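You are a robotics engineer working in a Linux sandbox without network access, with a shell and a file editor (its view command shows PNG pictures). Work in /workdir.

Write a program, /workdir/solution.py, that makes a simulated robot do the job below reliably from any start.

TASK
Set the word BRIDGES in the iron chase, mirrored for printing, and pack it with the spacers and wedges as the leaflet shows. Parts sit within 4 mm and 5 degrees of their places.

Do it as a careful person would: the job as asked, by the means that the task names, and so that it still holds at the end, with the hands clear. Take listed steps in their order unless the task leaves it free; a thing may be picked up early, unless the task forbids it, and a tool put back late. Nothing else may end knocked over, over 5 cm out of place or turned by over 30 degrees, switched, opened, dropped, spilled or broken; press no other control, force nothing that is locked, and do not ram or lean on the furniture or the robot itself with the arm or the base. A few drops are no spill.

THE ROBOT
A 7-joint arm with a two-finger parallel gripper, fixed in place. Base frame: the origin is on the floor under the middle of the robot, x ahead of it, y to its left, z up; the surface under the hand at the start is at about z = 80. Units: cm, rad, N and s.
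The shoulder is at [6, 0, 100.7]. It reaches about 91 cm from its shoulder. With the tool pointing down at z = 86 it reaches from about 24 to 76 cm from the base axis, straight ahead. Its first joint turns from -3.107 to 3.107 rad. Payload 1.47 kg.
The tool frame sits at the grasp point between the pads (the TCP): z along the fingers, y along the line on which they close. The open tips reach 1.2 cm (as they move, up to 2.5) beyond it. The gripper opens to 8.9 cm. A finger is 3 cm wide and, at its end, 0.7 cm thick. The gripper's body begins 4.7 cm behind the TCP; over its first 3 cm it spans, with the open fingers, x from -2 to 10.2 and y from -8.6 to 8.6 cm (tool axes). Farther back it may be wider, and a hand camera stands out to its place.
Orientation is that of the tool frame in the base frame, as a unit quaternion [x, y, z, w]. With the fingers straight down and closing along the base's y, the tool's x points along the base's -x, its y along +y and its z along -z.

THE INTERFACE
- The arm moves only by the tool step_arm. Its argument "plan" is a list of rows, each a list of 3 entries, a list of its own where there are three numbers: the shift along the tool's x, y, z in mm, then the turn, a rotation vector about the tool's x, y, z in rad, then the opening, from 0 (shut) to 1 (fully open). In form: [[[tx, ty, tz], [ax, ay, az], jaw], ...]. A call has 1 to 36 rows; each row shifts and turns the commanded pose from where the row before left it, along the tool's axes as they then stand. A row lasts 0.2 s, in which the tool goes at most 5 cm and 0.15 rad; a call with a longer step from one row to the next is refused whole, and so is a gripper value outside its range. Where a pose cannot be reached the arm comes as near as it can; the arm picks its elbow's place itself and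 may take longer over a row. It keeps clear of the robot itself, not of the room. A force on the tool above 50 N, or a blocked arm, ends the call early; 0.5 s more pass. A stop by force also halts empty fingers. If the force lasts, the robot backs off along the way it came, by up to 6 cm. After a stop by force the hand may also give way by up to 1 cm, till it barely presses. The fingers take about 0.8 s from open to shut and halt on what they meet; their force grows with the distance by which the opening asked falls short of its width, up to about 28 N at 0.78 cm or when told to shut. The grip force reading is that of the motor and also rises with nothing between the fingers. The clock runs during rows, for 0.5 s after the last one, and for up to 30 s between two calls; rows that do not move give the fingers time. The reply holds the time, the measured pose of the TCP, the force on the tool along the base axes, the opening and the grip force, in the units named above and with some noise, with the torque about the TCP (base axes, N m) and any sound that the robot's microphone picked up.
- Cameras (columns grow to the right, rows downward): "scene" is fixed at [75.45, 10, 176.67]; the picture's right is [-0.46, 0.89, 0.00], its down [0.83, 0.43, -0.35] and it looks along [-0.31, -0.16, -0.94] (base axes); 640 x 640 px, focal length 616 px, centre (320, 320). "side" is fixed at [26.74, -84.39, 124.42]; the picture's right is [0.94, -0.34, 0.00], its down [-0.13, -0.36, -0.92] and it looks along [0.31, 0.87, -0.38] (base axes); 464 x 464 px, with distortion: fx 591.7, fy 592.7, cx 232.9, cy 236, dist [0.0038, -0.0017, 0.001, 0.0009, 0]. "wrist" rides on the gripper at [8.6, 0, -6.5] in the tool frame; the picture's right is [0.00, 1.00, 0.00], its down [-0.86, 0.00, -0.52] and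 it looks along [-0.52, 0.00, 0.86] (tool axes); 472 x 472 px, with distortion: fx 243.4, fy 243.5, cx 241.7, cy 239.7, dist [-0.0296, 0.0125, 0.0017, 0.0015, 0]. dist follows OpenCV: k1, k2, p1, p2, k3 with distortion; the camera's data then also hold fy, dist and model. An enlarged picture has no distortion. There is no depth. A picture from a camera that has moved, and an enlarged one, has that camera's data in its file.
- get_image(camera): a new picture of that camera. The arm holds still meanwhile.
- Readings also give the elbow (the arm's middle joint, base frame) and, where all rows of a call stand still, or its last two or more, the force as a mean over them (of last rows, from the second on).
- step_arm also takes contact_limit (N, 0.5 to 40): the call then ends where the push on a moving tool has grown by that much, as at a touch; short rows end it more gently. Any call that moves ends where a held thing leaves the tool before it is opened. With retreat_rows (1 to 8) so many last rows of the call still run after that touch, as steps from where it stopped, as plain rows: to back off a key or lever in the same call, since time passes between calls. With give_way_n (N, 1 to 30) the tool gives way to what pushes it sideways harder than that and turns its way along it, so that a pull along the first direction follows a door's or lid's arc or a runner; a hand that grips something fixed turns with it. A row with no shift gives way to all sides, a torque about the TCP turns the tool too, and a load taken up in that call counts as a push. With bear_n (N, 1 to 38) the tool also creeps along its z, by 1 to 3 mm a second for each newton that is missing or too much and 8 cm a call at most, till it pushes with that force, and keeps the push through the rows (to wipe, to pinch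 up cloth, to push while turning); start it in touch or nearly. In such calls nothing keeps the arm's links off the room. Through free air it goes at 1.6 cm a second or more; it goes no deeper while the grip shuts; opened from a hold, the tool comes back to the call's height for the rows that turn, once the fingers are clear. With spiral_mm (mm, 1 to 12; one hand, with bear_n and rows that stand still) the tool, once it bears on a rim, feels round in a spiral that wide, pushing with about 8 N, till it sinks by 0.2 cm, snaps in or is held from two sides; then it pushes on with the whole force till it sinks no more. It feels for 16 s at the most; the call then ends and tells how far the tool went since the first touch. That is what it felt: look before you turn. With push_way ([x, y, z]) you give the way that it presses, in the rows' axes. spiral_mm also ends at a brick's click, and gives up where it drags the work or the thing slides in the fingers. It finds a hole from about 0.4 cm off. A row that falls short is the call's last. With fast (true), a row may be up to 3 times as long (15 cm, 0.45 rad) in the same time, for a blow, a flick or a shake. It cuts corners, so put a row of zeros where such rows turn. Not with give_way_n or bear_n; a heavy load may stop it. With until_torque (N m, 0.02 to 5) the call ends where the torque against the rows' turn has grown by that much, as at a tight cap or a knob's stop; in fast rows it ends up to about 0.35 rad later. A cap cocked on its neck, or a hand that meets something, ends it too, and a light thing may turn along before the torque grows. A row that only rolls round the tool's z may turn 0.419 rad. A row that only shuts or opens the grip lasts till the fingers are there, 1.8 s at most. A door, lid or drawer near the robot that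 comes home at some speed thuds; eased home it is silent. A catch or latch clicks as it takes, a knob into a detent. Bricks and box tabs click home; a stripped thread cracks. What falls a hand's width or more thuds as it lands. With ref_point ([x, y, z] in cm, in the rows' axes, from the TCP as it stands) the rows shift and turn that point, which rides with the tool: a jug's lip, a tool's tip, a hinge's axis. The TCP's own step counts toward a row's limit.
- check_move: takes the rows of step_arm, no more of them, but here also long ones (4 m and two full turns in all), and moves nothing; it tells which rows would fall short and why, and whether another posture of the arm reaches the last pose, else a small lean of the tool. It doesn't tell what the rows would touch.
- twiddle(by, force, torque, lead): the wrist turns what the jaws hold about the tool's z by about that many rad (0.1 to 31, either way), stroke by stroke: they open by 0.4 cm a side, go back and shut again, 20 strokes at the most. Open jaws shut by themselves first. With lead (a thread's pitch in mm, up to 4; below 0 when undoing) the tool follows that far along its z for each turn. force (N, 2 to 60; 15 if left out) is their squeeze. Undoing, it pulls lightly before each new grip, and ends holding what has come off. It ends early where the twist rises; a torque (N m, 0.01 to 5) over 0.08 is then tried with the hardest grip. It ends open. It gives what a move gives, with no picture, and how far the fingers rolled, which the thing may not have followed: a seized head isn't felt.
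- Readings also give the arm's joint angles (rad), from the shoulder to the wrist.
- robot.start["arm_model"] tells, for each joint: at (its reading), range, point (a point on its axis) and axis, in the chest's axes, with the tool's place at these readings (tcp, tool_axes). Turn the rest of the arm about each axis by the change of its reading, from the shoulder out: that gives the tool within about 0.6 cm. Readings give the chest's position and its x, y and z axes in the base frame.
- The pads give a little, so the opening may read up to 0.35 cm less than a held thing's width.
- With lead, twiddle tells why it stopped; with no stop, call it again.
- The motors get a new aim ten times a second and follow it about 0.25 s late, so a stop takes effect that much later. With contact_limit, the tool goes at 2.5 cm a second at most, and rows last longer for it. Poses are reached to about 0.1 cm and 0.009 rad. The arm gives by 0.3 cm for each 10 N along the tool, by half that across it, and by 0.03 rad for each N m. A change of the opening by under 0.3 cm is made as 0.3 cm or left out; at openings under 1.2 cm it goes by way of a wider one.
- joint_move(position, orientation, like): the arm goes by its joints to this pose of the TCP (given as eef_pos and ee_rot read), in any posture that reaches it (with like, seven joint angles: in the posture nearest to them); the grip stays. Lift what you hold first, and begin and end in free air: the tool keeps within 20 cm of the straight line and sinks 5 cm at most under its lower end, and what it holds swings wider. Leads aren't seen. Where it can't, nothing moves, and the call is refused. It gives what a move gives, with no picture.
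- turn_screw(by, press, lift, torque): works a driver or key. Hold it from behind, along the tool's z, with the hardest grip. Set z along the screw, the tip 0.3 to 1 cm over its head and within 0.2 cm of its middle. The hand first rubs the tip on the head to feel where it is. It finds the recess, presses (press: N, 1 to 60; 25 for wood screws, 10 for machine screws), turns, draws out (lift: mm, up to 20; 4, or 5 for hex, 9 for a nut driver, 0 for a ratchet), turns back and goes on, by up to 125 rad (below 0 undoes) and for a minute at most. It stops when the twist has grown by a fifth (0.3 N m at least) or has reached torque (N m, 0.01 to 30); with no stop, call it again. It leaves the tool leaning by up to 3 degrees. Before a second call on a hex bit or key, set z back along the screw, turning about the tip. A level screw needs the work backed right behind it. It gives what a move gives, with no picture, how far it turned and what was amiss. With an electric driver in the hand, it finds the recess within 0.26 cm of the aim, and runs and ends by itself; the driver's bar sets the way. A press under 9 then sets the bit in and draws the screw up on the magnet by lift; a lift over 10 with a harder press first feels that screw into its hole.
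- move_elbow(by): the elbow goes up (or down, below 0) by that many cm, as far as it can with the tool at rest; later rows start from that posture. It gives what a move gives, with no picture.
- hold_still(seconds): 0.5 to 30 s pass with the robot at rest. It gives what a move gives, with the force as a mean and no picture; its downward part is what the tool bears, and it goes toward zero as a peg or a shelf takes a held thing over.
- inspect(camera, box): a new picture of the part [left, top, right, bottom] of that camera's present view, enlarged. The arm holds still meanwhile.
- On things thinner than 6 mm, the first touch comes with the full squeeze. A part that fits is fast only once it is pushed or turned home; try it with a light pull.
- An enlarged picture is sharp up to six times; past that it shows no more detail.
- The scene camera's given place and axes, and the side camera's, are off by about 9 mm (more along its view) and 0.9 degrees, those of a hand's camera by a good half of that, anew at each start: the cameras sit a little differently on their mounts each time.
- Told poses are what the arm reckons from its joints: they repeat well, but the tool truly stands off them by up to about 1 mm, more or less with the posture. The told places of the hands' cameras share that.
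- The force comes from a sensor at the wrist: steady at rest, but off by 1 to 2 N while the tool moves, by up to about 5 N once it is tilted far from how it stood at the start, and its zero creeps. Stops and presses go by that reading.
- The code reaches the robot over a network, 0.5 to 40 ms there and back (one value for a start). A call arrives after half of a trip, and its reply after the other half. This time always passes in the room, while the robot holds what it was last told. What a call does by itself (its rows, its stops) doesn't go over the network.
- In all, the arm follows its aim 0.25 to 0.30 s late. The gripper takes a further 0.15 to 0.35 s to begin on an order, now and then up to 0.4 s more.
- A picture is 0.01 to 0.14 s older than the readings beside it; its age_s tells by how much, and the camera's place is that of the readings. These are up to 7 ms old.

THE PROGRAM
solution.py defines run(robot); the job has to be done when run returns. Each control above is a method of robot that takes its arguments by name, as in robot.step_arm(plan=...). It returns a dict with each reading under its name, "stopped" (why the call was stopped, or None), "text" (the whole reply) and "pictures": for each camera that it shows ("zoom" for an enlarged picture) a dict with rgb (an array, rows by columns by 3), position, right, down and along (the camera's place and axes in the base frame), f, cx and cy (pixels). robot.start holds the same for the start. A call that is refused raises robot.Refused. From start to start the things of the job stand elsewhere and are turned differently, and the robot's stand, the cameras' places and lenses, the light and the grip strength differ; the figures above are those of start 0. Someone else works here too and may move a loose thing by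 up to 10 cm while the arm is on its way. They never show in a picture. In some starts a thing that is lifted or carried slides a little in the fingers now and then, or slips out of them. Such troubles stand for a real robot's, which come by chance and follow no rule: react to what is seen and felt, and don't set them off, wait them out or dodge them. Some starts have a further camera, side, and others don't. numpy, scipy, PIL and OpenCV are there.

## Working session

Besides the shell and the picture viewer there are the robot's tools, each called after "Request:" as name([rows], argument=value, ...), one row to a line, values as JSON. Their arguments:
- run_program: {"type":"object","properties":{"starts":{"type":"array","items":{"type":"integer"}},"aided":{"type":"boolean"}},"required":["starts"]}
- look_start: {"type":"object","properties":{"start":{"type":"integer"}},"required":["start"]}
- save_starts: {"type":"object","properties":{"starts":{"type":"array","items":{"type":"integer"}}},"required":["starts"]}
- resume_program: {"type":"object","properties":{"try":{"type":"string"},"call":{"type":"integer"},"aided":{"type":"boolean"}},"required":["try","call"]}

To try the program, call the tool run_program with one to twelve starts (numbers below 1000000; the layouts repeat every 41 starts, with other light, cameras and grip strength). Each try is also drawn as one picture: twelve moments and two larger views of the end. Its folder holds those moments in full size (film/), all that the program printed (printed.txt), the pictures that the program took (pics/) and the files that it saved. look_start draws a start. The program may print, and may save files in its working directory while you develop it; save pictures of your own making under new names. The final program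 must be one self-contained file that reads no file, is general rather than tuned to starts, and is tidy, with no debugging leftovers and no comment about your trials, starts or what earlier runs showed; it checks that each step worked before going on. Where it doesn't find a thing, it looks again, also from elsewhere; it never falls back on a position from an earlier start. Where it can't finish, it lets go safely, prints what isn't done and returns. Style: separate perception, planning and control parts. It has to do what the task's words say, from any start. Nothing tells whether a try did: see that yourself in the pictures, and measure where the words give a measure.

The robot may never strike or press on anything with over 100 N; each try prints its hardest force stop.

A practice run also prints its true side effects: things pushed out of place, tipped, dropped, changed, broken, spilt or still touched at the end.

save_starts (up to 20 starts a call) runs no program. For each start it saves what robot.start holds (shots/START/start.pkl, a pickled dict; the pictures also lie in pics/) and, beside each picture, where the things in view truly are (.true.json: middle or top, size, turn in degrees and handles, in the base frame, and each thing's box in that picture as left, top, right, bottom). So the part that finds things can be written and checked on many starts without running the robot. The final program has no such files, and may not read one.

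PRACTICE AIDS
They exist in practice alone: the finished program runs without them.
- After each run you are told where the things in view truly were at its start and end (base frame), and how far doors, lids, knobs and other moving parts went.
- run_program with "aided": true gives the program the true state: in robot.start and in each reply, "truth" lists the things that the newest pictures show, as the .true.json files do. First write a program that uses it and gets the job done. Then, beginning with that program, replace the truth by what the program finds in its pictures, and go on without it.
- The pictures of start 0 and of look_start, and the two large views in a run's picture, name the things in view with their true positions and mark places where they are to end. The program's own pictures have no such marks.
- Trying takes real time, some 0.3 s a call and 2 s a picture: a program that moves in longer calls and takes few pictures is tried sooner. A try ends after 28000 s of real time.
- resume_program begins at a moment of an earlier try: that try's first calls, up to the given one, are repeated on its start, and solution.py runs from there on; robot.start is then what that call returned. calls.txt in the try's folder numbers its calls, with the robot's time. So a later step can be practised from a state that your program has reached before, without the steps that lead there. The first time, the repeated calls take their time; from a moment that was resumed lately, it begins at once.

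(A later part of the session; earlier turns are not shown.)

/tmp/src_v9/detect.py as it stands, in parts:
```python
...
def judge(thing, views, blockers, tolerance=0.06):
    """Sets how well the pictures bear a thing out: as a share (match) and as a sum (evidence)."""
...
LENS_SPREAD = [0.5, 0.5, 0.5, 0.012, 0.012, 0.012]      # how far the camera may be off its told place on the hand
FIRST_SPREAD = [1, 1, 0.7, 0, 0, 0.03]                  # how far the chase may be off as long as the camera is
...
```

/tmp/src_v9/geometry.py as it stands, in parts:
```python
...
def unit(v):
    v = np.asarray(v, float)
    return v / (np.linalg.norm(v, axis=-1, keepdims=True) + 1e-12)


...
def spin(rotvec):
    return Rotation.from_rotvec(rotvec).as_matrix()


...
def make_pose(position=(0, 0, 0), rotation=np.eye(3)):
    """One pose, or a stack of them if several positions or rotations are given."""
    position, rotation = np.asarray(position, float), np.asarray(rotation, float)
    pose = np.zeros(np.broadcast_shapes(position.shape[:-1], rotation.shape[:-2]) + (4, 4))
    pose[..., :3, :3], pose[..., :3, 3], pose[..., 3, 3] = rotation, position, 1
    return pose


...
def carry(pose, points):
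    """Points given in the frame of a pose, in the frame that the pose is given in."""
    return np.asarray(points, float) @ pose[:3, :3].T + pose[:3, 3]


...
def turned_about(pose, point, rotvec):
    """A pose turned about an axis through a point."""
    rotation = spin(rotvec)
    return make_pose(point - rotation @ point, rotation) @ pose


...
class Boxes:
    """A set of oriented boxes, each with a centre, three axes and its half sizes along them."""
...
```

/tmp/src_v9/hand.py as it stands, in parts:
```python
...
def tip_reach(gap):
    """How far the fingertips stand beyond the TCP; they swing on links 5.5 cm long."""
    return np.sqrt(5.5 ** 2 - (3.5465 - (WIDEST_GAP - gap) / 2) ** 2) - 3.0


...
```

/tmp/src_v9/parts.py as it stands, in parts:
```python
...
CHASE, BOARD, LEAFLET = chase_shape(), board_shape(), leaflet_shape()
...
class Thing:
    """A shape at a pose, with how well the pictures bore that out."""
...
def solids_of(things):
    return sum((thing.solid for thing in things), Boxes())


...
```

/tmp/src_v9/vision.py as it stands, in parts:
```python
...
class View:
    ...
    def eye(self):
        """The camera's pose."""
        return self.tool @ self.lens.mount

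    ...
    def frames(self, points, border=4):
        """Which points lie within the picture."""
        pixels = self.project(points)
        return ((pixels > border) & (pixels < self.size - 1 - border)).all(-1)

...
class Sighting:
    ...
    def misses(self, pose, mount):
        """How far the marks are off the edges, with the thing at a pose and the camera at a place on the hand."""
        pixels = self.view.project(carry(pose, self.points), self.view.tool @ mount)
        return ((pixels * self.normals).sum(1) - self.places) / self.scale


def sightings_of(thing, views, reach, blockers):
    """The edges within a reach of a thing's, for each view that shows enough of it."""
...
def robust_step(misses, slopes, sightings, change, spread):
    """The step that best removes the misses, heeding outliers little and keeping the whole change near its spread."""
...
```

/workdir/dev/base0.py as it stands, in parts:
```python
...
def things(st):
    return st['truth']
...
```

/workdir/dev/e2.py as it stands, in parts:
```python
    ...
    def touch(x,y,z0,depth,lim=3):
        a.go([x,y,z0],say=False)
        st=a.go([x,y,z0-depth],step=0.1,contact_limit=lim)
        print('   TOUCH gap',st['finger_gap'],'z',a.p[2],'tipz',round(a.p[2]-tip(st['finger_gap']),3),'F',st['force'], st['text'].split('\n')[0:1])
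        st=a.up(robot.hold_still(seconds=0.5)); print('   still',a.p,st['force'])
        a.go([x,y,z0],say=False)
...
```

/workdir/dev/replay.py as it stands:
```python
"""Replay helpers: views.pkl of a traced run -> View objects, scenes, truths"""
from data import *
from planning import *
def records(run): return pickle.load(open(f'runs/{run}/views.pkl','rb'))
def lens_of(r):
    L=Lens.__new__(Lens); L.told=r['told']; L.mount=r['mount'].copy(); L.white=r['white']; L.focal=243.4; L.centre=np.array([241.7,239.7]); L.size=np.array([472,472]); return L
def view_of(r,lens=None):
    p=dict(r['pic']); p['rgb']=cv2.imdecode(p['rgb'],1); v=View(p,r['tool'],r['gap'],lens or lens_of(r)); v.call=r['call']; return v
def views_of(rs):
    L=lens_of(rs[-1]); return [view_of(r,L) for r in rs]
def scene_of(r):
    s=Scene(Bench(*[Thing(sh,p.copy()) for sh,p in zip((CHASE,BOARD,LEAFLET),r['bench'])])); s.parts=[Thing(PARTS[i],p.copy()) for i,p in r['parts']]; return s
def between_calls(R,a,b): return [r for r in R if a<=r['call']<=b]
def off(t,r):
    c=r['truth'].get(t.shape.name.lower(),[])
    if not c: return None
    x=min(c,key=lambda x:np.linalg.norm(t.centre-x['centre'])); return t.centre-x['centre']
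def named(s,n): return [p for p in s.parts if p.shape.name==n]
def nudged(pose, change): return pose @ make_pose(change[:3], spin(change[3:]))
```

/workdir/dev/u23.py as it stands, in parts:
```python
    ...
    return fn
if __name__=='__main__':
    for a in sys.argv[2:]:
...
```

```bash
cd /workdir && cat > dev/v6.py <<'EOF'
from replay import *
import sys
np.set_printoptions(precision=2,suppress=True,linewidth=220)
def twists(model,q,chest):
    T=np.eye(4); out=[]
    for at,p,a,x in zip(model['at'],model['point'],model['axis'],q):
        p,a=np.array(p)+chest,unit(a); out.append((carry(T,p),T[:3,:3]@a)); T=T@turned_about(np.eye(4),p,a*(x-at))
    P,A=np.array([o[0] for o in out]),np.array([o[1] for o in out])
    return np.c_[np.cross(P,A),A],T@make_pose(np.array(model['tcp'])+chest,np.array(model['tool_axes']).T)
def bent(tool,J,d): x=d@J; return make_pose(x[:3],spin(x[3:]))@tool
def bundle(things,V,spreads,js,rs,reaches,blockers):
    L=V[0].lens; n=len(things); frames=np.array([t.pose for t in things]+[L.mount]); things=[Thing(t.shape,t.pose) for t in things]
    spread=np.r_[np.ravel(spreads),LENS_SPREAD,js,rs]; free=np.flatnonzero(spread); change=np.zeros(len(spread))
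    def setup(c):
        m=c[:6*n+6].reshape(-1,6); P=frames@make_pose(m[:,:3],spin(m[:,3:])); Rb=spin(c[-3:])
        for v in V: v.tool=bent(make_pose(v.t0[:3,3],Rb@v.t0[:3,:3]),v.J,c[-10:-3])
        return P
    def mis(c,G):
        P=setup(c); return np.concatenate([s.misses(p,P[-1]) for p,g in zip(P,G) for s in g])
    for reach in reaches:
        G=[sightings_of(t,V,reach,blockers+solids_of(o for o in things if o is not t)) for t in things]
        m=mis(change,G); S=np.array([mis(change+s,G)-m for s in 1e-5*np.eye(len(spread))[free]])
        change[free]+=robust_step(m,S.T/1e-5,sum(G,[]),change[free],spread[free])
        P=setup(change); L.mount=P[-1]; things=[Thing(t.shape,p) for t,p in zip(things,P)]
    return things,change[-10:-3],change[-3:]
def load(run):
    R=records(run); first=[r for r in R if r['bench'] and len(r['parts'])>=10][0]; L=lens_of(first); V=[view_of(r,L) for r in R]
    for v,r in zip(V,R): v.t0=v.tool.copy(); v.J,fk=twists(r['model'],r['q'],np.array([0,0,100.7])); v.fk=fk[:3,3]-v.tool[:3,3]; v.wide=not np.isfinite(r['radius'])
    return R,first,L,V,scene_of(first),pickle.load(open(f'runs/{run}/touch.pkl','rb'))
def report(tag,things,d,rb,V,R,first,T,s):
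    late=[v for v in V if v.call>first['call']-1]; ch=things[0]
    mc=judge(Thing(CHASE,ch.pose),[v for v in V if v.call<=38],Boxes(),.1).match
    mp=[judge(Thing(t.shape,t.pose),late,solids_of(o for o in things if o is not t),.07).match for t in things[1:]]
    o=np.array([x for x in (off(p,first) for p in things[1:]) if x is not None]); res=[]
    for t in T:
        J,_=twists(first['model'],t['q'],np.array([0,0,100.7])); tip=carry(t['tool'],Z*tip_reach(0)); tb=carry(bent(t['tool'],J,d),Z*tip_reach(0))
        res.append(t['miss']+t['way']@(tb-tip)-t['way']@(ch.centre-np.r_[first['truth']['chase'][0]['centre'][:2],82.15]))
    print(f' {tag:9s} m {mc:.3f} {np.median(mp):.3f} chase',off(ch,first),'sd',o.std(0),'d',(d*1000).round(1),(rb*1000).round(1) if rb.any() else '','touch-vision',np.array(res),flush=True)
if __name__=='__main__':
  for run in sys.argv[1:]:
    R,first,L,V,s,T=load(run); m0=L.mount.copy(); th=[s.bench.chase,*s.parts]; sp=[FIRST_SPREAD]+[[.5,.5,.5,.05,.05,.05]]*len(s.parts); B=solids_of([s.bench.board,s.bench.leaflet])
    print(run,'fk-told sd',np.std([v.fk for v in V],0)); report('as run',th,np.zeros(7),np.zeros(3),V,R,first,T,s); E=[v for v in V if v.call<first['call']-1 and not (v.wide and v.call>15)]
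    for tag,js,rs in (('joints',np.full(7,.002),np.zeros(3)),('+axes',np.full(7,.002),np.full(3,.002))):
        L.mount=m0.copy(); t,d,rb=bundle(th,E,sp,js,rs,[.4,.3,.2,.15,.1,.1],B)
        for v in V: v.tool=bent(make_pose(v.t0[:3,3],spin(rb)@v.t0[:3,:3]),v.J,d)
        report(tag,t,d,rb,V,R,first,T,s)
        for v in V: v.tool=v.t0
EOF
(timeout 550 python3 dev/v6.py 036_start130 036_start22 036_start53 > /tmp/a.txt 2>&1 &) ; timeout 550 python3 dev/v6.py 036_start104 036_start96 036_start136 > /tmp/b.txt 2>&1; sleep 15; cat /tmp/a.txt /tmp/b.txt
```

```text
036_start130 fk-told sd [0.02 0.04 0.04]
 as run    m 0.842 0.542 chase [-0.22  0.24  0.16] sd [0.05 0.09 0.08] d [0. 0. 0. 0. 0. 0. 0.]  touch-vision [ 0.24  0.05 -0.1  -0.15  0.24  0.27  0.24  0.32  0.33  0.3 ]
 joints    m 0.915 0.812 chase [0.03 0.17 0.05] sd [0.05 0.01 0.03] d [ 0.2 -5.6  1.3  2.4  0.5 -6.5 -0. ]  touch-vision [-0.09 -0.03 -0.03  0.01  0.14 -0.07 -0.09 -0.04 -0.03 -0.04]
 +axes     m 0.917 0.827 chase [0.03 0.15 0.04] sd [0.06 0.01 0.03] d [ 0.3 -5.7  1.7  2.4  0.7 -6.6  0.1] [-2.3  0.4 -0.1] touch-vision [-0.1  -0.02 -0.03  0.06  0.09 -0.08 -0.1  -0.05 -0.04 -0.05]
036_start22 fk-told sd [0.03 0.04 0.03]
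 as run    m 0.815 0.615 chase [0.01 0.05 0.12] sd [ 7.77 15.91  0.26] d [0. 0. 0. 0. 0. 0. 0.]  touch-vision [-0.1  -0.02 -0.05  0.1   0.03 -0.12 -0.1  -0.1  -0.02]
 joints    m 0.903 0.811 chase [0.04 0.01 0.07] sd [ 7.76 15.9   0.21] d [ 0.3  0.4 -2.7  0.7  2.  -1.9 -0.2]  touch-vision [-0.08 -0.06 -0.01  0.07  0.07 -0.09 -0.1  -0.07 -0.02]
 +axes     m 0.904 0.817 chase [0.06 0.   0.07] sd [ 7.76 15.91  0.21] d [ 0.4  0.5 -2.8  0.7  2.1 -1.7 -0.3] [-0.5 -1.6 -0.7] touch-vision [-0.08 -0.09  0.01  0.08  0.06 -0.08 -0.09 -0.06 -0.02]
036_start53 fk-told sd [0.03 0.04 0.03]
 as run    m 0.875 0.554 chase [-0.08 -0.08  0.02] sd [0.06 0.03 0.03] d [0. 0. 0. 0. 0. 0. 0.]  touch-vision [-0.05  0.   -0.06  0.14 -0.02 -0.04 -0.07  0.01  0.01 -0.01]
 joints    m 0.921 0.845 chase [-0.01  0.08  0.04] sd [0.04 0.01 0.03] d [-1.9  0.3  2.9 -1.   3.   0.4 -0.1]  touch-vision [-0.07 -0.02 -0.04  0.08  0.06 -0.07 -0.08 -0.   -0.02 -0.02]
 +axes     m 0.921 0.843 chase [-0.02  0.05  0.05] sd [0.01 0.01 0.02] d [-1.5  0.3  2.1 -1.   2.3  0.3 -0.2] [ 1.3  0.  -3.2] touch-vision [-0.06 -0.02 -0.04  0.07  0.06 -0.06 -0.07  0.   -0.01 -0.02]
036_start104 fk-told sd [0.03 0.04 0.03]
 as run    m 0.843 0.611 chase [0.11 0.09 0.12] sd [0.02 0.02 0.04] d [0. 0. 0. 0. 0. 0. 0.]  touch-vision [-0.09 -0.07  0.03  0.04  0.12 -0.1  -0.12 -0.05 -0.04]
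 joints    m 0.879 0.752 chase [0.02 0.03 0.05] sd [0.01 0.01 0.03] d [ 0.5  1.2 -0.8  1.1 -1.   0.8  0.1]  touch-vision [-0.06 -0.06  0.02  0.04  0.1  -0.06 -0.08  0.   -0.01]
 +axes     m 0.880 0.733 chase [-0.    0.02  0.04] sd [0.01 0.01 0.04] d [ 0.5  1.1 -0.6  1.2 -1.1  0.5  0.1] [-0.7  1.6 -0.4] touch-vision [-0.06 -0.04 -0.    0.06  0.08 -0.07 -0.09 -0.01 -0.02]
036_start96 fk-told sd [0.03 0.04 0.04]
 as run    m 0.904 0.725 chase [-0.08 -0.03  0.12] sd [0.04 0.04 0.04] d [0. 0. 0. 0. 0. 0. 0.]  touch-vision [ 0.07  0.01 -0.05  0.06  0.07  0.09  0.09  0.14  0.15  0.13  0.14]
 joints    m 0.909 0.798 chase [ 0.03 -0.03  0.12] sd [0.02 0.04 0.04] d [-0.1 -2.  -0.1 -0.4  0.9 -1.3 -0.2]  touch-vision [-0.06 -0.02 -0.03  0.08  0.08 -0.04 -0.04  0.    0.   -0.01  0.01]
 +axes     m 0.912 0.787 chase [ 0.01 -0.03  0.11] sd [0.03 0.04 0.04] d [-0.1 -1.9 -0.3 -0.4  0.8 -1.4 -0.2] [0.8 1.7 0.3] touch-vision [-0.06  0.   -0.05  0.06  0.1  -0.04 -0.04 -0.    0.   -0.01  0.  ]
036_start136 fk-told sd [0.02 0.04 0.03]
 as run    m 0.875 0.788 chase [ 0.02  0.12 -0.01] sd [0.03 0.03 0.02] d [0. 0. 0. 0. 0. 0. 0.]  touch-vision [-0.12 -0.05 -0.03  0.08  0.09 -0.11 -0.11 -0.06 -0.05 -0.06]
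 joints    m 0.878 0.808 chase [-0.    0.13  0.05] sd [0.03 0.02 0.02] d [-0.1  0.  -0.5 -0.7  0.5  1.3  0.1]  touch-vision [-0.07 -0.04 -0.05  0.04  0.13 -0.06 -0.07 -0.02 -0.   -0.01]
 +axes     m 0.878 0.812 chase [-0.01  0.09  0.04] sd [0.03 0.02 0.02] d [ 0.2 -0.1 -0.6 -0.5  0.3  1.   0.1] [-1.2  0.3 -2.7] touch-vision [-0.08 -0.03 -0.05  0.09  0.08 -0.07 -0.07 -0.02 -0.01 -0.02]
```

```bash
cd /workdir; grep -n "view\.hand\|\.hand\b\|view\.tool\|\]\.tool\|lens\b\|lens_spread\|LENS_SPREAD\|\.misses(\|project(.*,.*)" src/*.py | grep -v "^src/vision.py" | cut -c1-170; grep -n "def fit_held" -A32 src/detect.py | sed 's/^[0-9]*[-:]//'
```

```text
src/control.py:98:        self.lens = Lens(self.arm.robot.start['pictures']['wrist'], self.arm.tool)
src/control.py:104:        local = carry(inverse(self.arm.tool @ self.lens.mount), point)
src/control.py:105:        half = np.clip(radius / local[2] * self.lens.focal, 45, self.lens.size.min() / 2)
src/control.py:106:        middle = np.clip(local[:2] / local[2] * self.lens.focal + self.lens.centre, half, self.lens.size - half)
src/control.py:108:        return View(picture, self.arm.tool, self.arm.gap, self.lens)
src/control.py:117:        stances = viewpoints(point, way, distance, headings, self.lens.mount, self.arm.aim, self.mover.body(),
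src/control.py:134:            self.scene.bench, self.lens.mount = None, self.lens.told
src/detect.py:28:        self.middle, self.zoom = view.project(point), view.scale(point) * cell
src/detect.py:50:        return colour_maps(self.rgb / self.view.lens.white, self.cell)
src/detect.py:226:        images = [np.dstack([colour_maps(blurred(view.rgb, 1) / view.lens.white, 0.1)[colour] * clear, clear])
src/detect.py:358:    closing, up = view.tool[:3, 1], way_out(view.tool)
src/detect.py:359:    pads = make_pose(carry(view.tool, Z * (tip_reach(gap) - 0.4)), np.array([np.cross(closing, up), closing, up]).T)
src/detect.py:407:LENS_SPREAD = [0.5, 0.5, 0.5, 0.012, 0.012, 0.012]      # how far the camera may be off its told place on the hand
src/detect.py:454:    lens, steps, best = views[0].lens, np.arange(-3, 4) * 0.55, (Thing(CHASE, chase.pose, 0), views[0].lens.told)
src/detect.py:455:    spreads = {'spread': FIRST_SPREAD, 'lens_spread': LENS_SPREAD}
src/detect.py:457:        lens.mount = shifted(lens.told, shift)
src/detect.py:458:        start = Thing(CHASE, shifted(chase.pose, views[0].tool[:3, :3] @ shift))
src/detect.py:460:        best = max(best, (fitted, lens.mount), key=lambda pair: pair[0].match)
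src/detect.py:463:    chase, lens.mount = best
src/detect.py:469:    lens, bench.chase = views[0].lens, fit_mount(bench.chase, views)
src/detect.py:471:    white = np.median(np.concatenate([sample(view.rgb, view.project(floor))[view.shows(floor)] for view in views]), 0)
src/detect.py:472:    lens.white = np.float32(white / white.mean())
src/detect.py:497:    fitted = fit_together(things, [thing.pose for thing in things], spreads, LENS_SPREAD, views, [0.4, *REACHES],
def fit_held(part, view, gap):
    """A part between the pads stays put, or sinks and turns between them; it seldom slides any other way.

    The fits have a little play across the pads for the camera's own errors; that is taken out again.
    """
    closing, up = view.tool[:3, 1], way_out(view.tool)
    pads = make_pose(carry(view.tool, Z * (tip_reach(gap) - 0.4)), np.array([np.cross(closing, up), closing, up]).T)
    held = inverse(pads) @ part.pose

    def trial(sink, turn, reaches, spread):
        start = Thing(part.shape, pads @ make_pose(-sink * Z, spin(turn * Y)) @ held)
        fitted = fit(start, [view], reaches, [spread[0], 0.08, spread[1], 0, spread[2], 0.015], frame=pads)
        return judge(fitted, [view], Boxes())

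    def slide_of(thing):
        slide = inverse(pads) @ thing.pose @ inverse(held)
        return make_pose(slide[:3, 3] * (X + Z), spin(rotvec_of(slide[:3, :3]) * Y))

    best = trial(0, 0, [0.15, 0.1], (0.03, 0.05, 0.01))
    sunk = [trial(sink, turn, [0.25, 0.15, 0.1], (0.06, 0.2, 0.06))
            for sink in (0, 0.25, 0.5) for turn in (0, -0.1, 0.1)]
    sunk = max((thing for thing in sunk if slide_of(thing)[2, 3] < 0.12), key=lambda t: t.match, default=best)
    for rival, gain in ((sunk, 0.06), (trial(0, 0, [0.7, 0.5, 0.35, 0.25, 0.15, 0.1], (0.5, 0.5, 0.15)), 0.2)):
        best = rival if rival.match > max(best.match + gain, LIKELY) else best
    return replace(best, pose=pads @ slide_of(best) @ held)


def find_parts(wanted, views, plan, bench, known, misses=0):
    """The wanted shapes that the views show, and the raised points that nothing accounts for.

    The more searches have missed a part, the more readily it is believed to lie on top of others.
    """
    raised = plan.raised(0.11, np.arange(0.25, 6.6, 0.25), 3, 1.0)
```

```bash
cd /workdir && wc -l src/*.py && cat build.py && cat src/hand.py && cat dev/v6.py
```

```text
    90 src/arm.py
   440 src/control.py
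   610 src/detect.py
   175 src/geometry.py
    47 src/hand.py
    21 src/head.py
   111 src/job.py
   255 src/parts.py
   478 src/planning.py
   221 src/vision.py
  2448 total
"""usage: build.py module... (files in src/ or paths) -> solution.py"""
import sys,re,os
mods='head geometry hand parts vision detect planning arm control job'.split()+[f'dev/{m}.py' for m in sys.argv[1:]]
out=[]
for m in mods:
    s=open(m if os.path.exists(m) and m.endswith('.py') else f'src/{m}.py').read()
    s=re.sub(r'^from \w+ import \*\n','',s,flags=re.M)
    out.append(s.strip('\n'))
open('solution.py','w').write('\n\n\n'.join(out)+'\n')
import py_compile; py_compile.compile('solution.py',cfile='/tmp/x.pyc',doraise=True); print(len(open('solution.py').readlines()),'lines')
import dis,builtins,types,tempfile
os.chdir(tempfile.mkdtemp()); code=compile('\n\n\n'.join(out),'solution.py','exec'); G={'__name__':'solution'}; sys.modules['solution']=types.ModuleType('solution'); exec(code,G)
def names(c):
    yield from (i.argval for i in dis.get_instructions(c) if i.opname=='LOAD_GLOBAL')
    for k in c.co_consts:
        if isinstance(k,types.CodeType): yield from names(k)
print('undefined:',{n for n in names(code) if n not in G and not hasattr(builtins,n)})
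from geometry import *
# ======================================================================================
# Models: the hand
# ======================================================================================

WIDEST_GAP = 8.89
FINGER_HALF_WIDTH = 1.5


def tip_reach(gap):
    """How far the fingertips stand beyond the TCP; they swing on links 5.5 cm long."""
    return np.sqrt(5.5 ** 2 - (3.5465 - (WIDEST_GAP - gap) / 2) ** 2) - 3.0


def finger_boxes(gap):
    """Both fingers in the tool frame.  They thicken in steps from their tips up."""
    tip, pad = tip_reach(gap), gap / 2
    steps = [(FINGER_HALF_WIDTH, 0.82, 0, 0.75), (FINGER_HALF_WIDTH, 1.45, 0.75, 3.2), (1.7, 2.6, 3.2, 4.8)]
    return Boxes.spanning(*[(-half, half, side * pad, side * (pad + thick), tip - start, tip - end)
                            for half, thick, start, end in steps for side in (-1, 1)])


def palm_boxes(gap):
    """The finger links and the gripper's body."""
    return Boxes.spanning((-1.9, 1.9, -gap / 2 - 4.2, gap / 2 + 4.2, -9.5, tip_reach(gap) - 4.8),
                          (-3.8, 3.8, -5.3, 5.3, -15, -5.7))


def wrist_boxes():
    """The connector, the camera, its bracket and the wrist."""
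    return Boxes.spanning((-6.8, -3.8, -1.8, 1.8, -12.5, -7.8), (6.8, 10.3, -1.8, 1.8, -8.7, -4.7),
                          (3.8, 9.5, -1.8, 1.8, -13, -7), (-5, 5, -5, 5, -29, -15))


def hand_boxes(gap):
    return finger_boxes(gap) + palm_boxes(gap) + wrist_boxes()


def hold_at(tip, closing, fingers, gap):
    """The tool pose that has the middle of the fingertips at tip."""
    return make_pose(tip - fingers * tip_reach(gap), np.array([np.cross(closing, fingers), closing, fingers]).T)


def way_out(tools):
    """The steepest way up that keeps the pads in their planes."""
    closing = tools[..., :3, 1]
    return unit(Z - closing * closing[..., 2:])
from replay import *
import sys
np.set_printoptions(precision=2,suppress=True,linewidth=220)
def twists(model,q,chest):
    T=np.eye(4); out=[]
    for at,p,a,x in zip(model['at'],model['point'],model['axis'],q):
        p,a=np.array(p)+chest,unit(a); out.append((carry(T,p),T[:3,:3]@a)); T=T@turned_about(np.eye(4),p,a*(x-at))
    P,A=np.array([o[0] for o in out]),np.array([o[1] for o in out])
    return np.c_[np.cross(P,A),A],T@make_pose(np.array(model['tcp'])+chest,np.array(model['tool_axes']).T)
def bent(tool,J,d): x=d@J; return make_pose(x[:3],spin(x[3:]))@tool
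def bundle(things,V,spreads,js,rs,reaches,blockers):
    L=V[0].lens; n=len(things); frames=np.array([t.pose for t in things]+[L.mount]); things=[Thing(t.shape,t.pose) for t in things]
    spread=np.r_[np.ravel(spreads),LENS_SPREAD,js,rs]; free=np.flatnonzero(spread); change=np.zeros(len(spread))
    def setup(c):
        m=c[:6*n+6].reshape(-1,6); P=frames@make_pose(m[:,:3],spin(m[:,3:])); Rb=spin(c[-3:])
        for v in V: v.tool=bent(make_pose(v.t0[:3,3],Rb@v.t0[:3,:3]),v.J,c[-10:-3])
        return P
    def mis(c,G):
        P=setup(c); return np.concatenate([s.misses(p,P[-1]) for p,g in zip(P,G) for s in g])
    for reach in reaches:
        G=[sightings_of(t,V,reach,blockers+solids_of(o for o in things if o is not t)) for t in things]
        m=mis(change,G); S=np.array([mis(change+s,G)-m for s in 1e-5*np.eye(len(spread))[free]])
        change[free]+=robust_step(m,S.T/1e-5,sum(G,[]),change[free],spread[free])
        P=setup(change); L.mount=P[-1]; things=[Thing(t.shape,p) for t,p in zip(things,P)]
    return things,change[-10:-3],change[-3:]
def load(run):
    R=records(run); first=[r for r in R if r['bench'] and len(r['parts'])>=10][0]; L=lens_of(first); V=[view_of(r,L) for r in R]
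    for v,r in zip(V,R): v.t0=v.tool.copy(); v.J,fk=twists(r['model'],r['q'],np.array([0,0,100.7])); v.fk=fk[:3,3]-v.tool[:3,3]; v.wide=not np.isfinite(r['radius'])
    return R,first,L,V,scene_of(first),pickle.load(open(f'runs/{run}/touch.pkl','rb'))
def report(tag,things,d,rb,V,R,first,T,s):
    late=[v for v in V if v.call>first['call']-1]; ch=things[0]
    mc=judge(Thing(CHASE,ch.pose),[v for v in V if v.call<=38],Boxes(),.1).match
    mp=[judge(Thing(t.shape,t.pose),late,solids_of(o for o in things if o is not t),.07).match for t in things[1:]]
    o=np.array([x for x in (off(p,first) for p in things[1:]) if x is not None]); res=[]
    for t in T:
        J,_=twists(first['model'],t['q'],np.array([0,0,100.7])); tip=carry(t['tool'],Z*tip_reach(0)); tb=carry(bent(t['tool'],J,d),Z*tip_reach(0))
        res.append(t['miss']+t['way']@(tb-tip)-t['way']@(ch.centre-np.r_[first['truth']['chase'][0]['centre'][:2],82.15]))
    print(f' {tag:9s} m {mc:.3f} {np.median(mp):.3f} chase',off(ch,first),'sd',o.std(0),'d',(d*1000).round(1),(rb*1000).round(1) if rb.any() else '','touch-vision',np.array(res),flush=True)
if __name__=='__main__':
  for run in sys.argv[1:]:
    R,first,L,V,s,T=load(run); m0=L.mount.copy(); th=[s.bench.chase,*s.parts]; sp=[FIRST_SPREAD]+[[.5,.5,.5,.05,.05,.05]]*len(s.parts); B=solids_of([s.bench.board,s.bench.leaflet])
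    print(run,'fk-told sd',np.std([v.fk for v in V],0)); report('as run',th,np.zeros(7),np.zeros(3),V,R,first,T,s); E=[v for v in V if v.call<first['call']-1 and not (v.wide and v.call>15)]
    for tag,js,rs in (('joints',np.full(7,.002),np.zeros(3)),('+axes',np.full(7,.002),np.full(3,.002))):
        L.mount=m0.copy(); t,d,rb=bundle(th,E,sp,js,rs,[.4,.3,.2,.15,.1,.1],B)
        for v in V: v.tool=bent(make_pose(v.t0[:3,3],spin(rb)@v.t0[:3,:3]),v.J,d)
        report(tag,t,d,rb,V,R,first,T,s)
        for v in V: v.tool=v.t0
```

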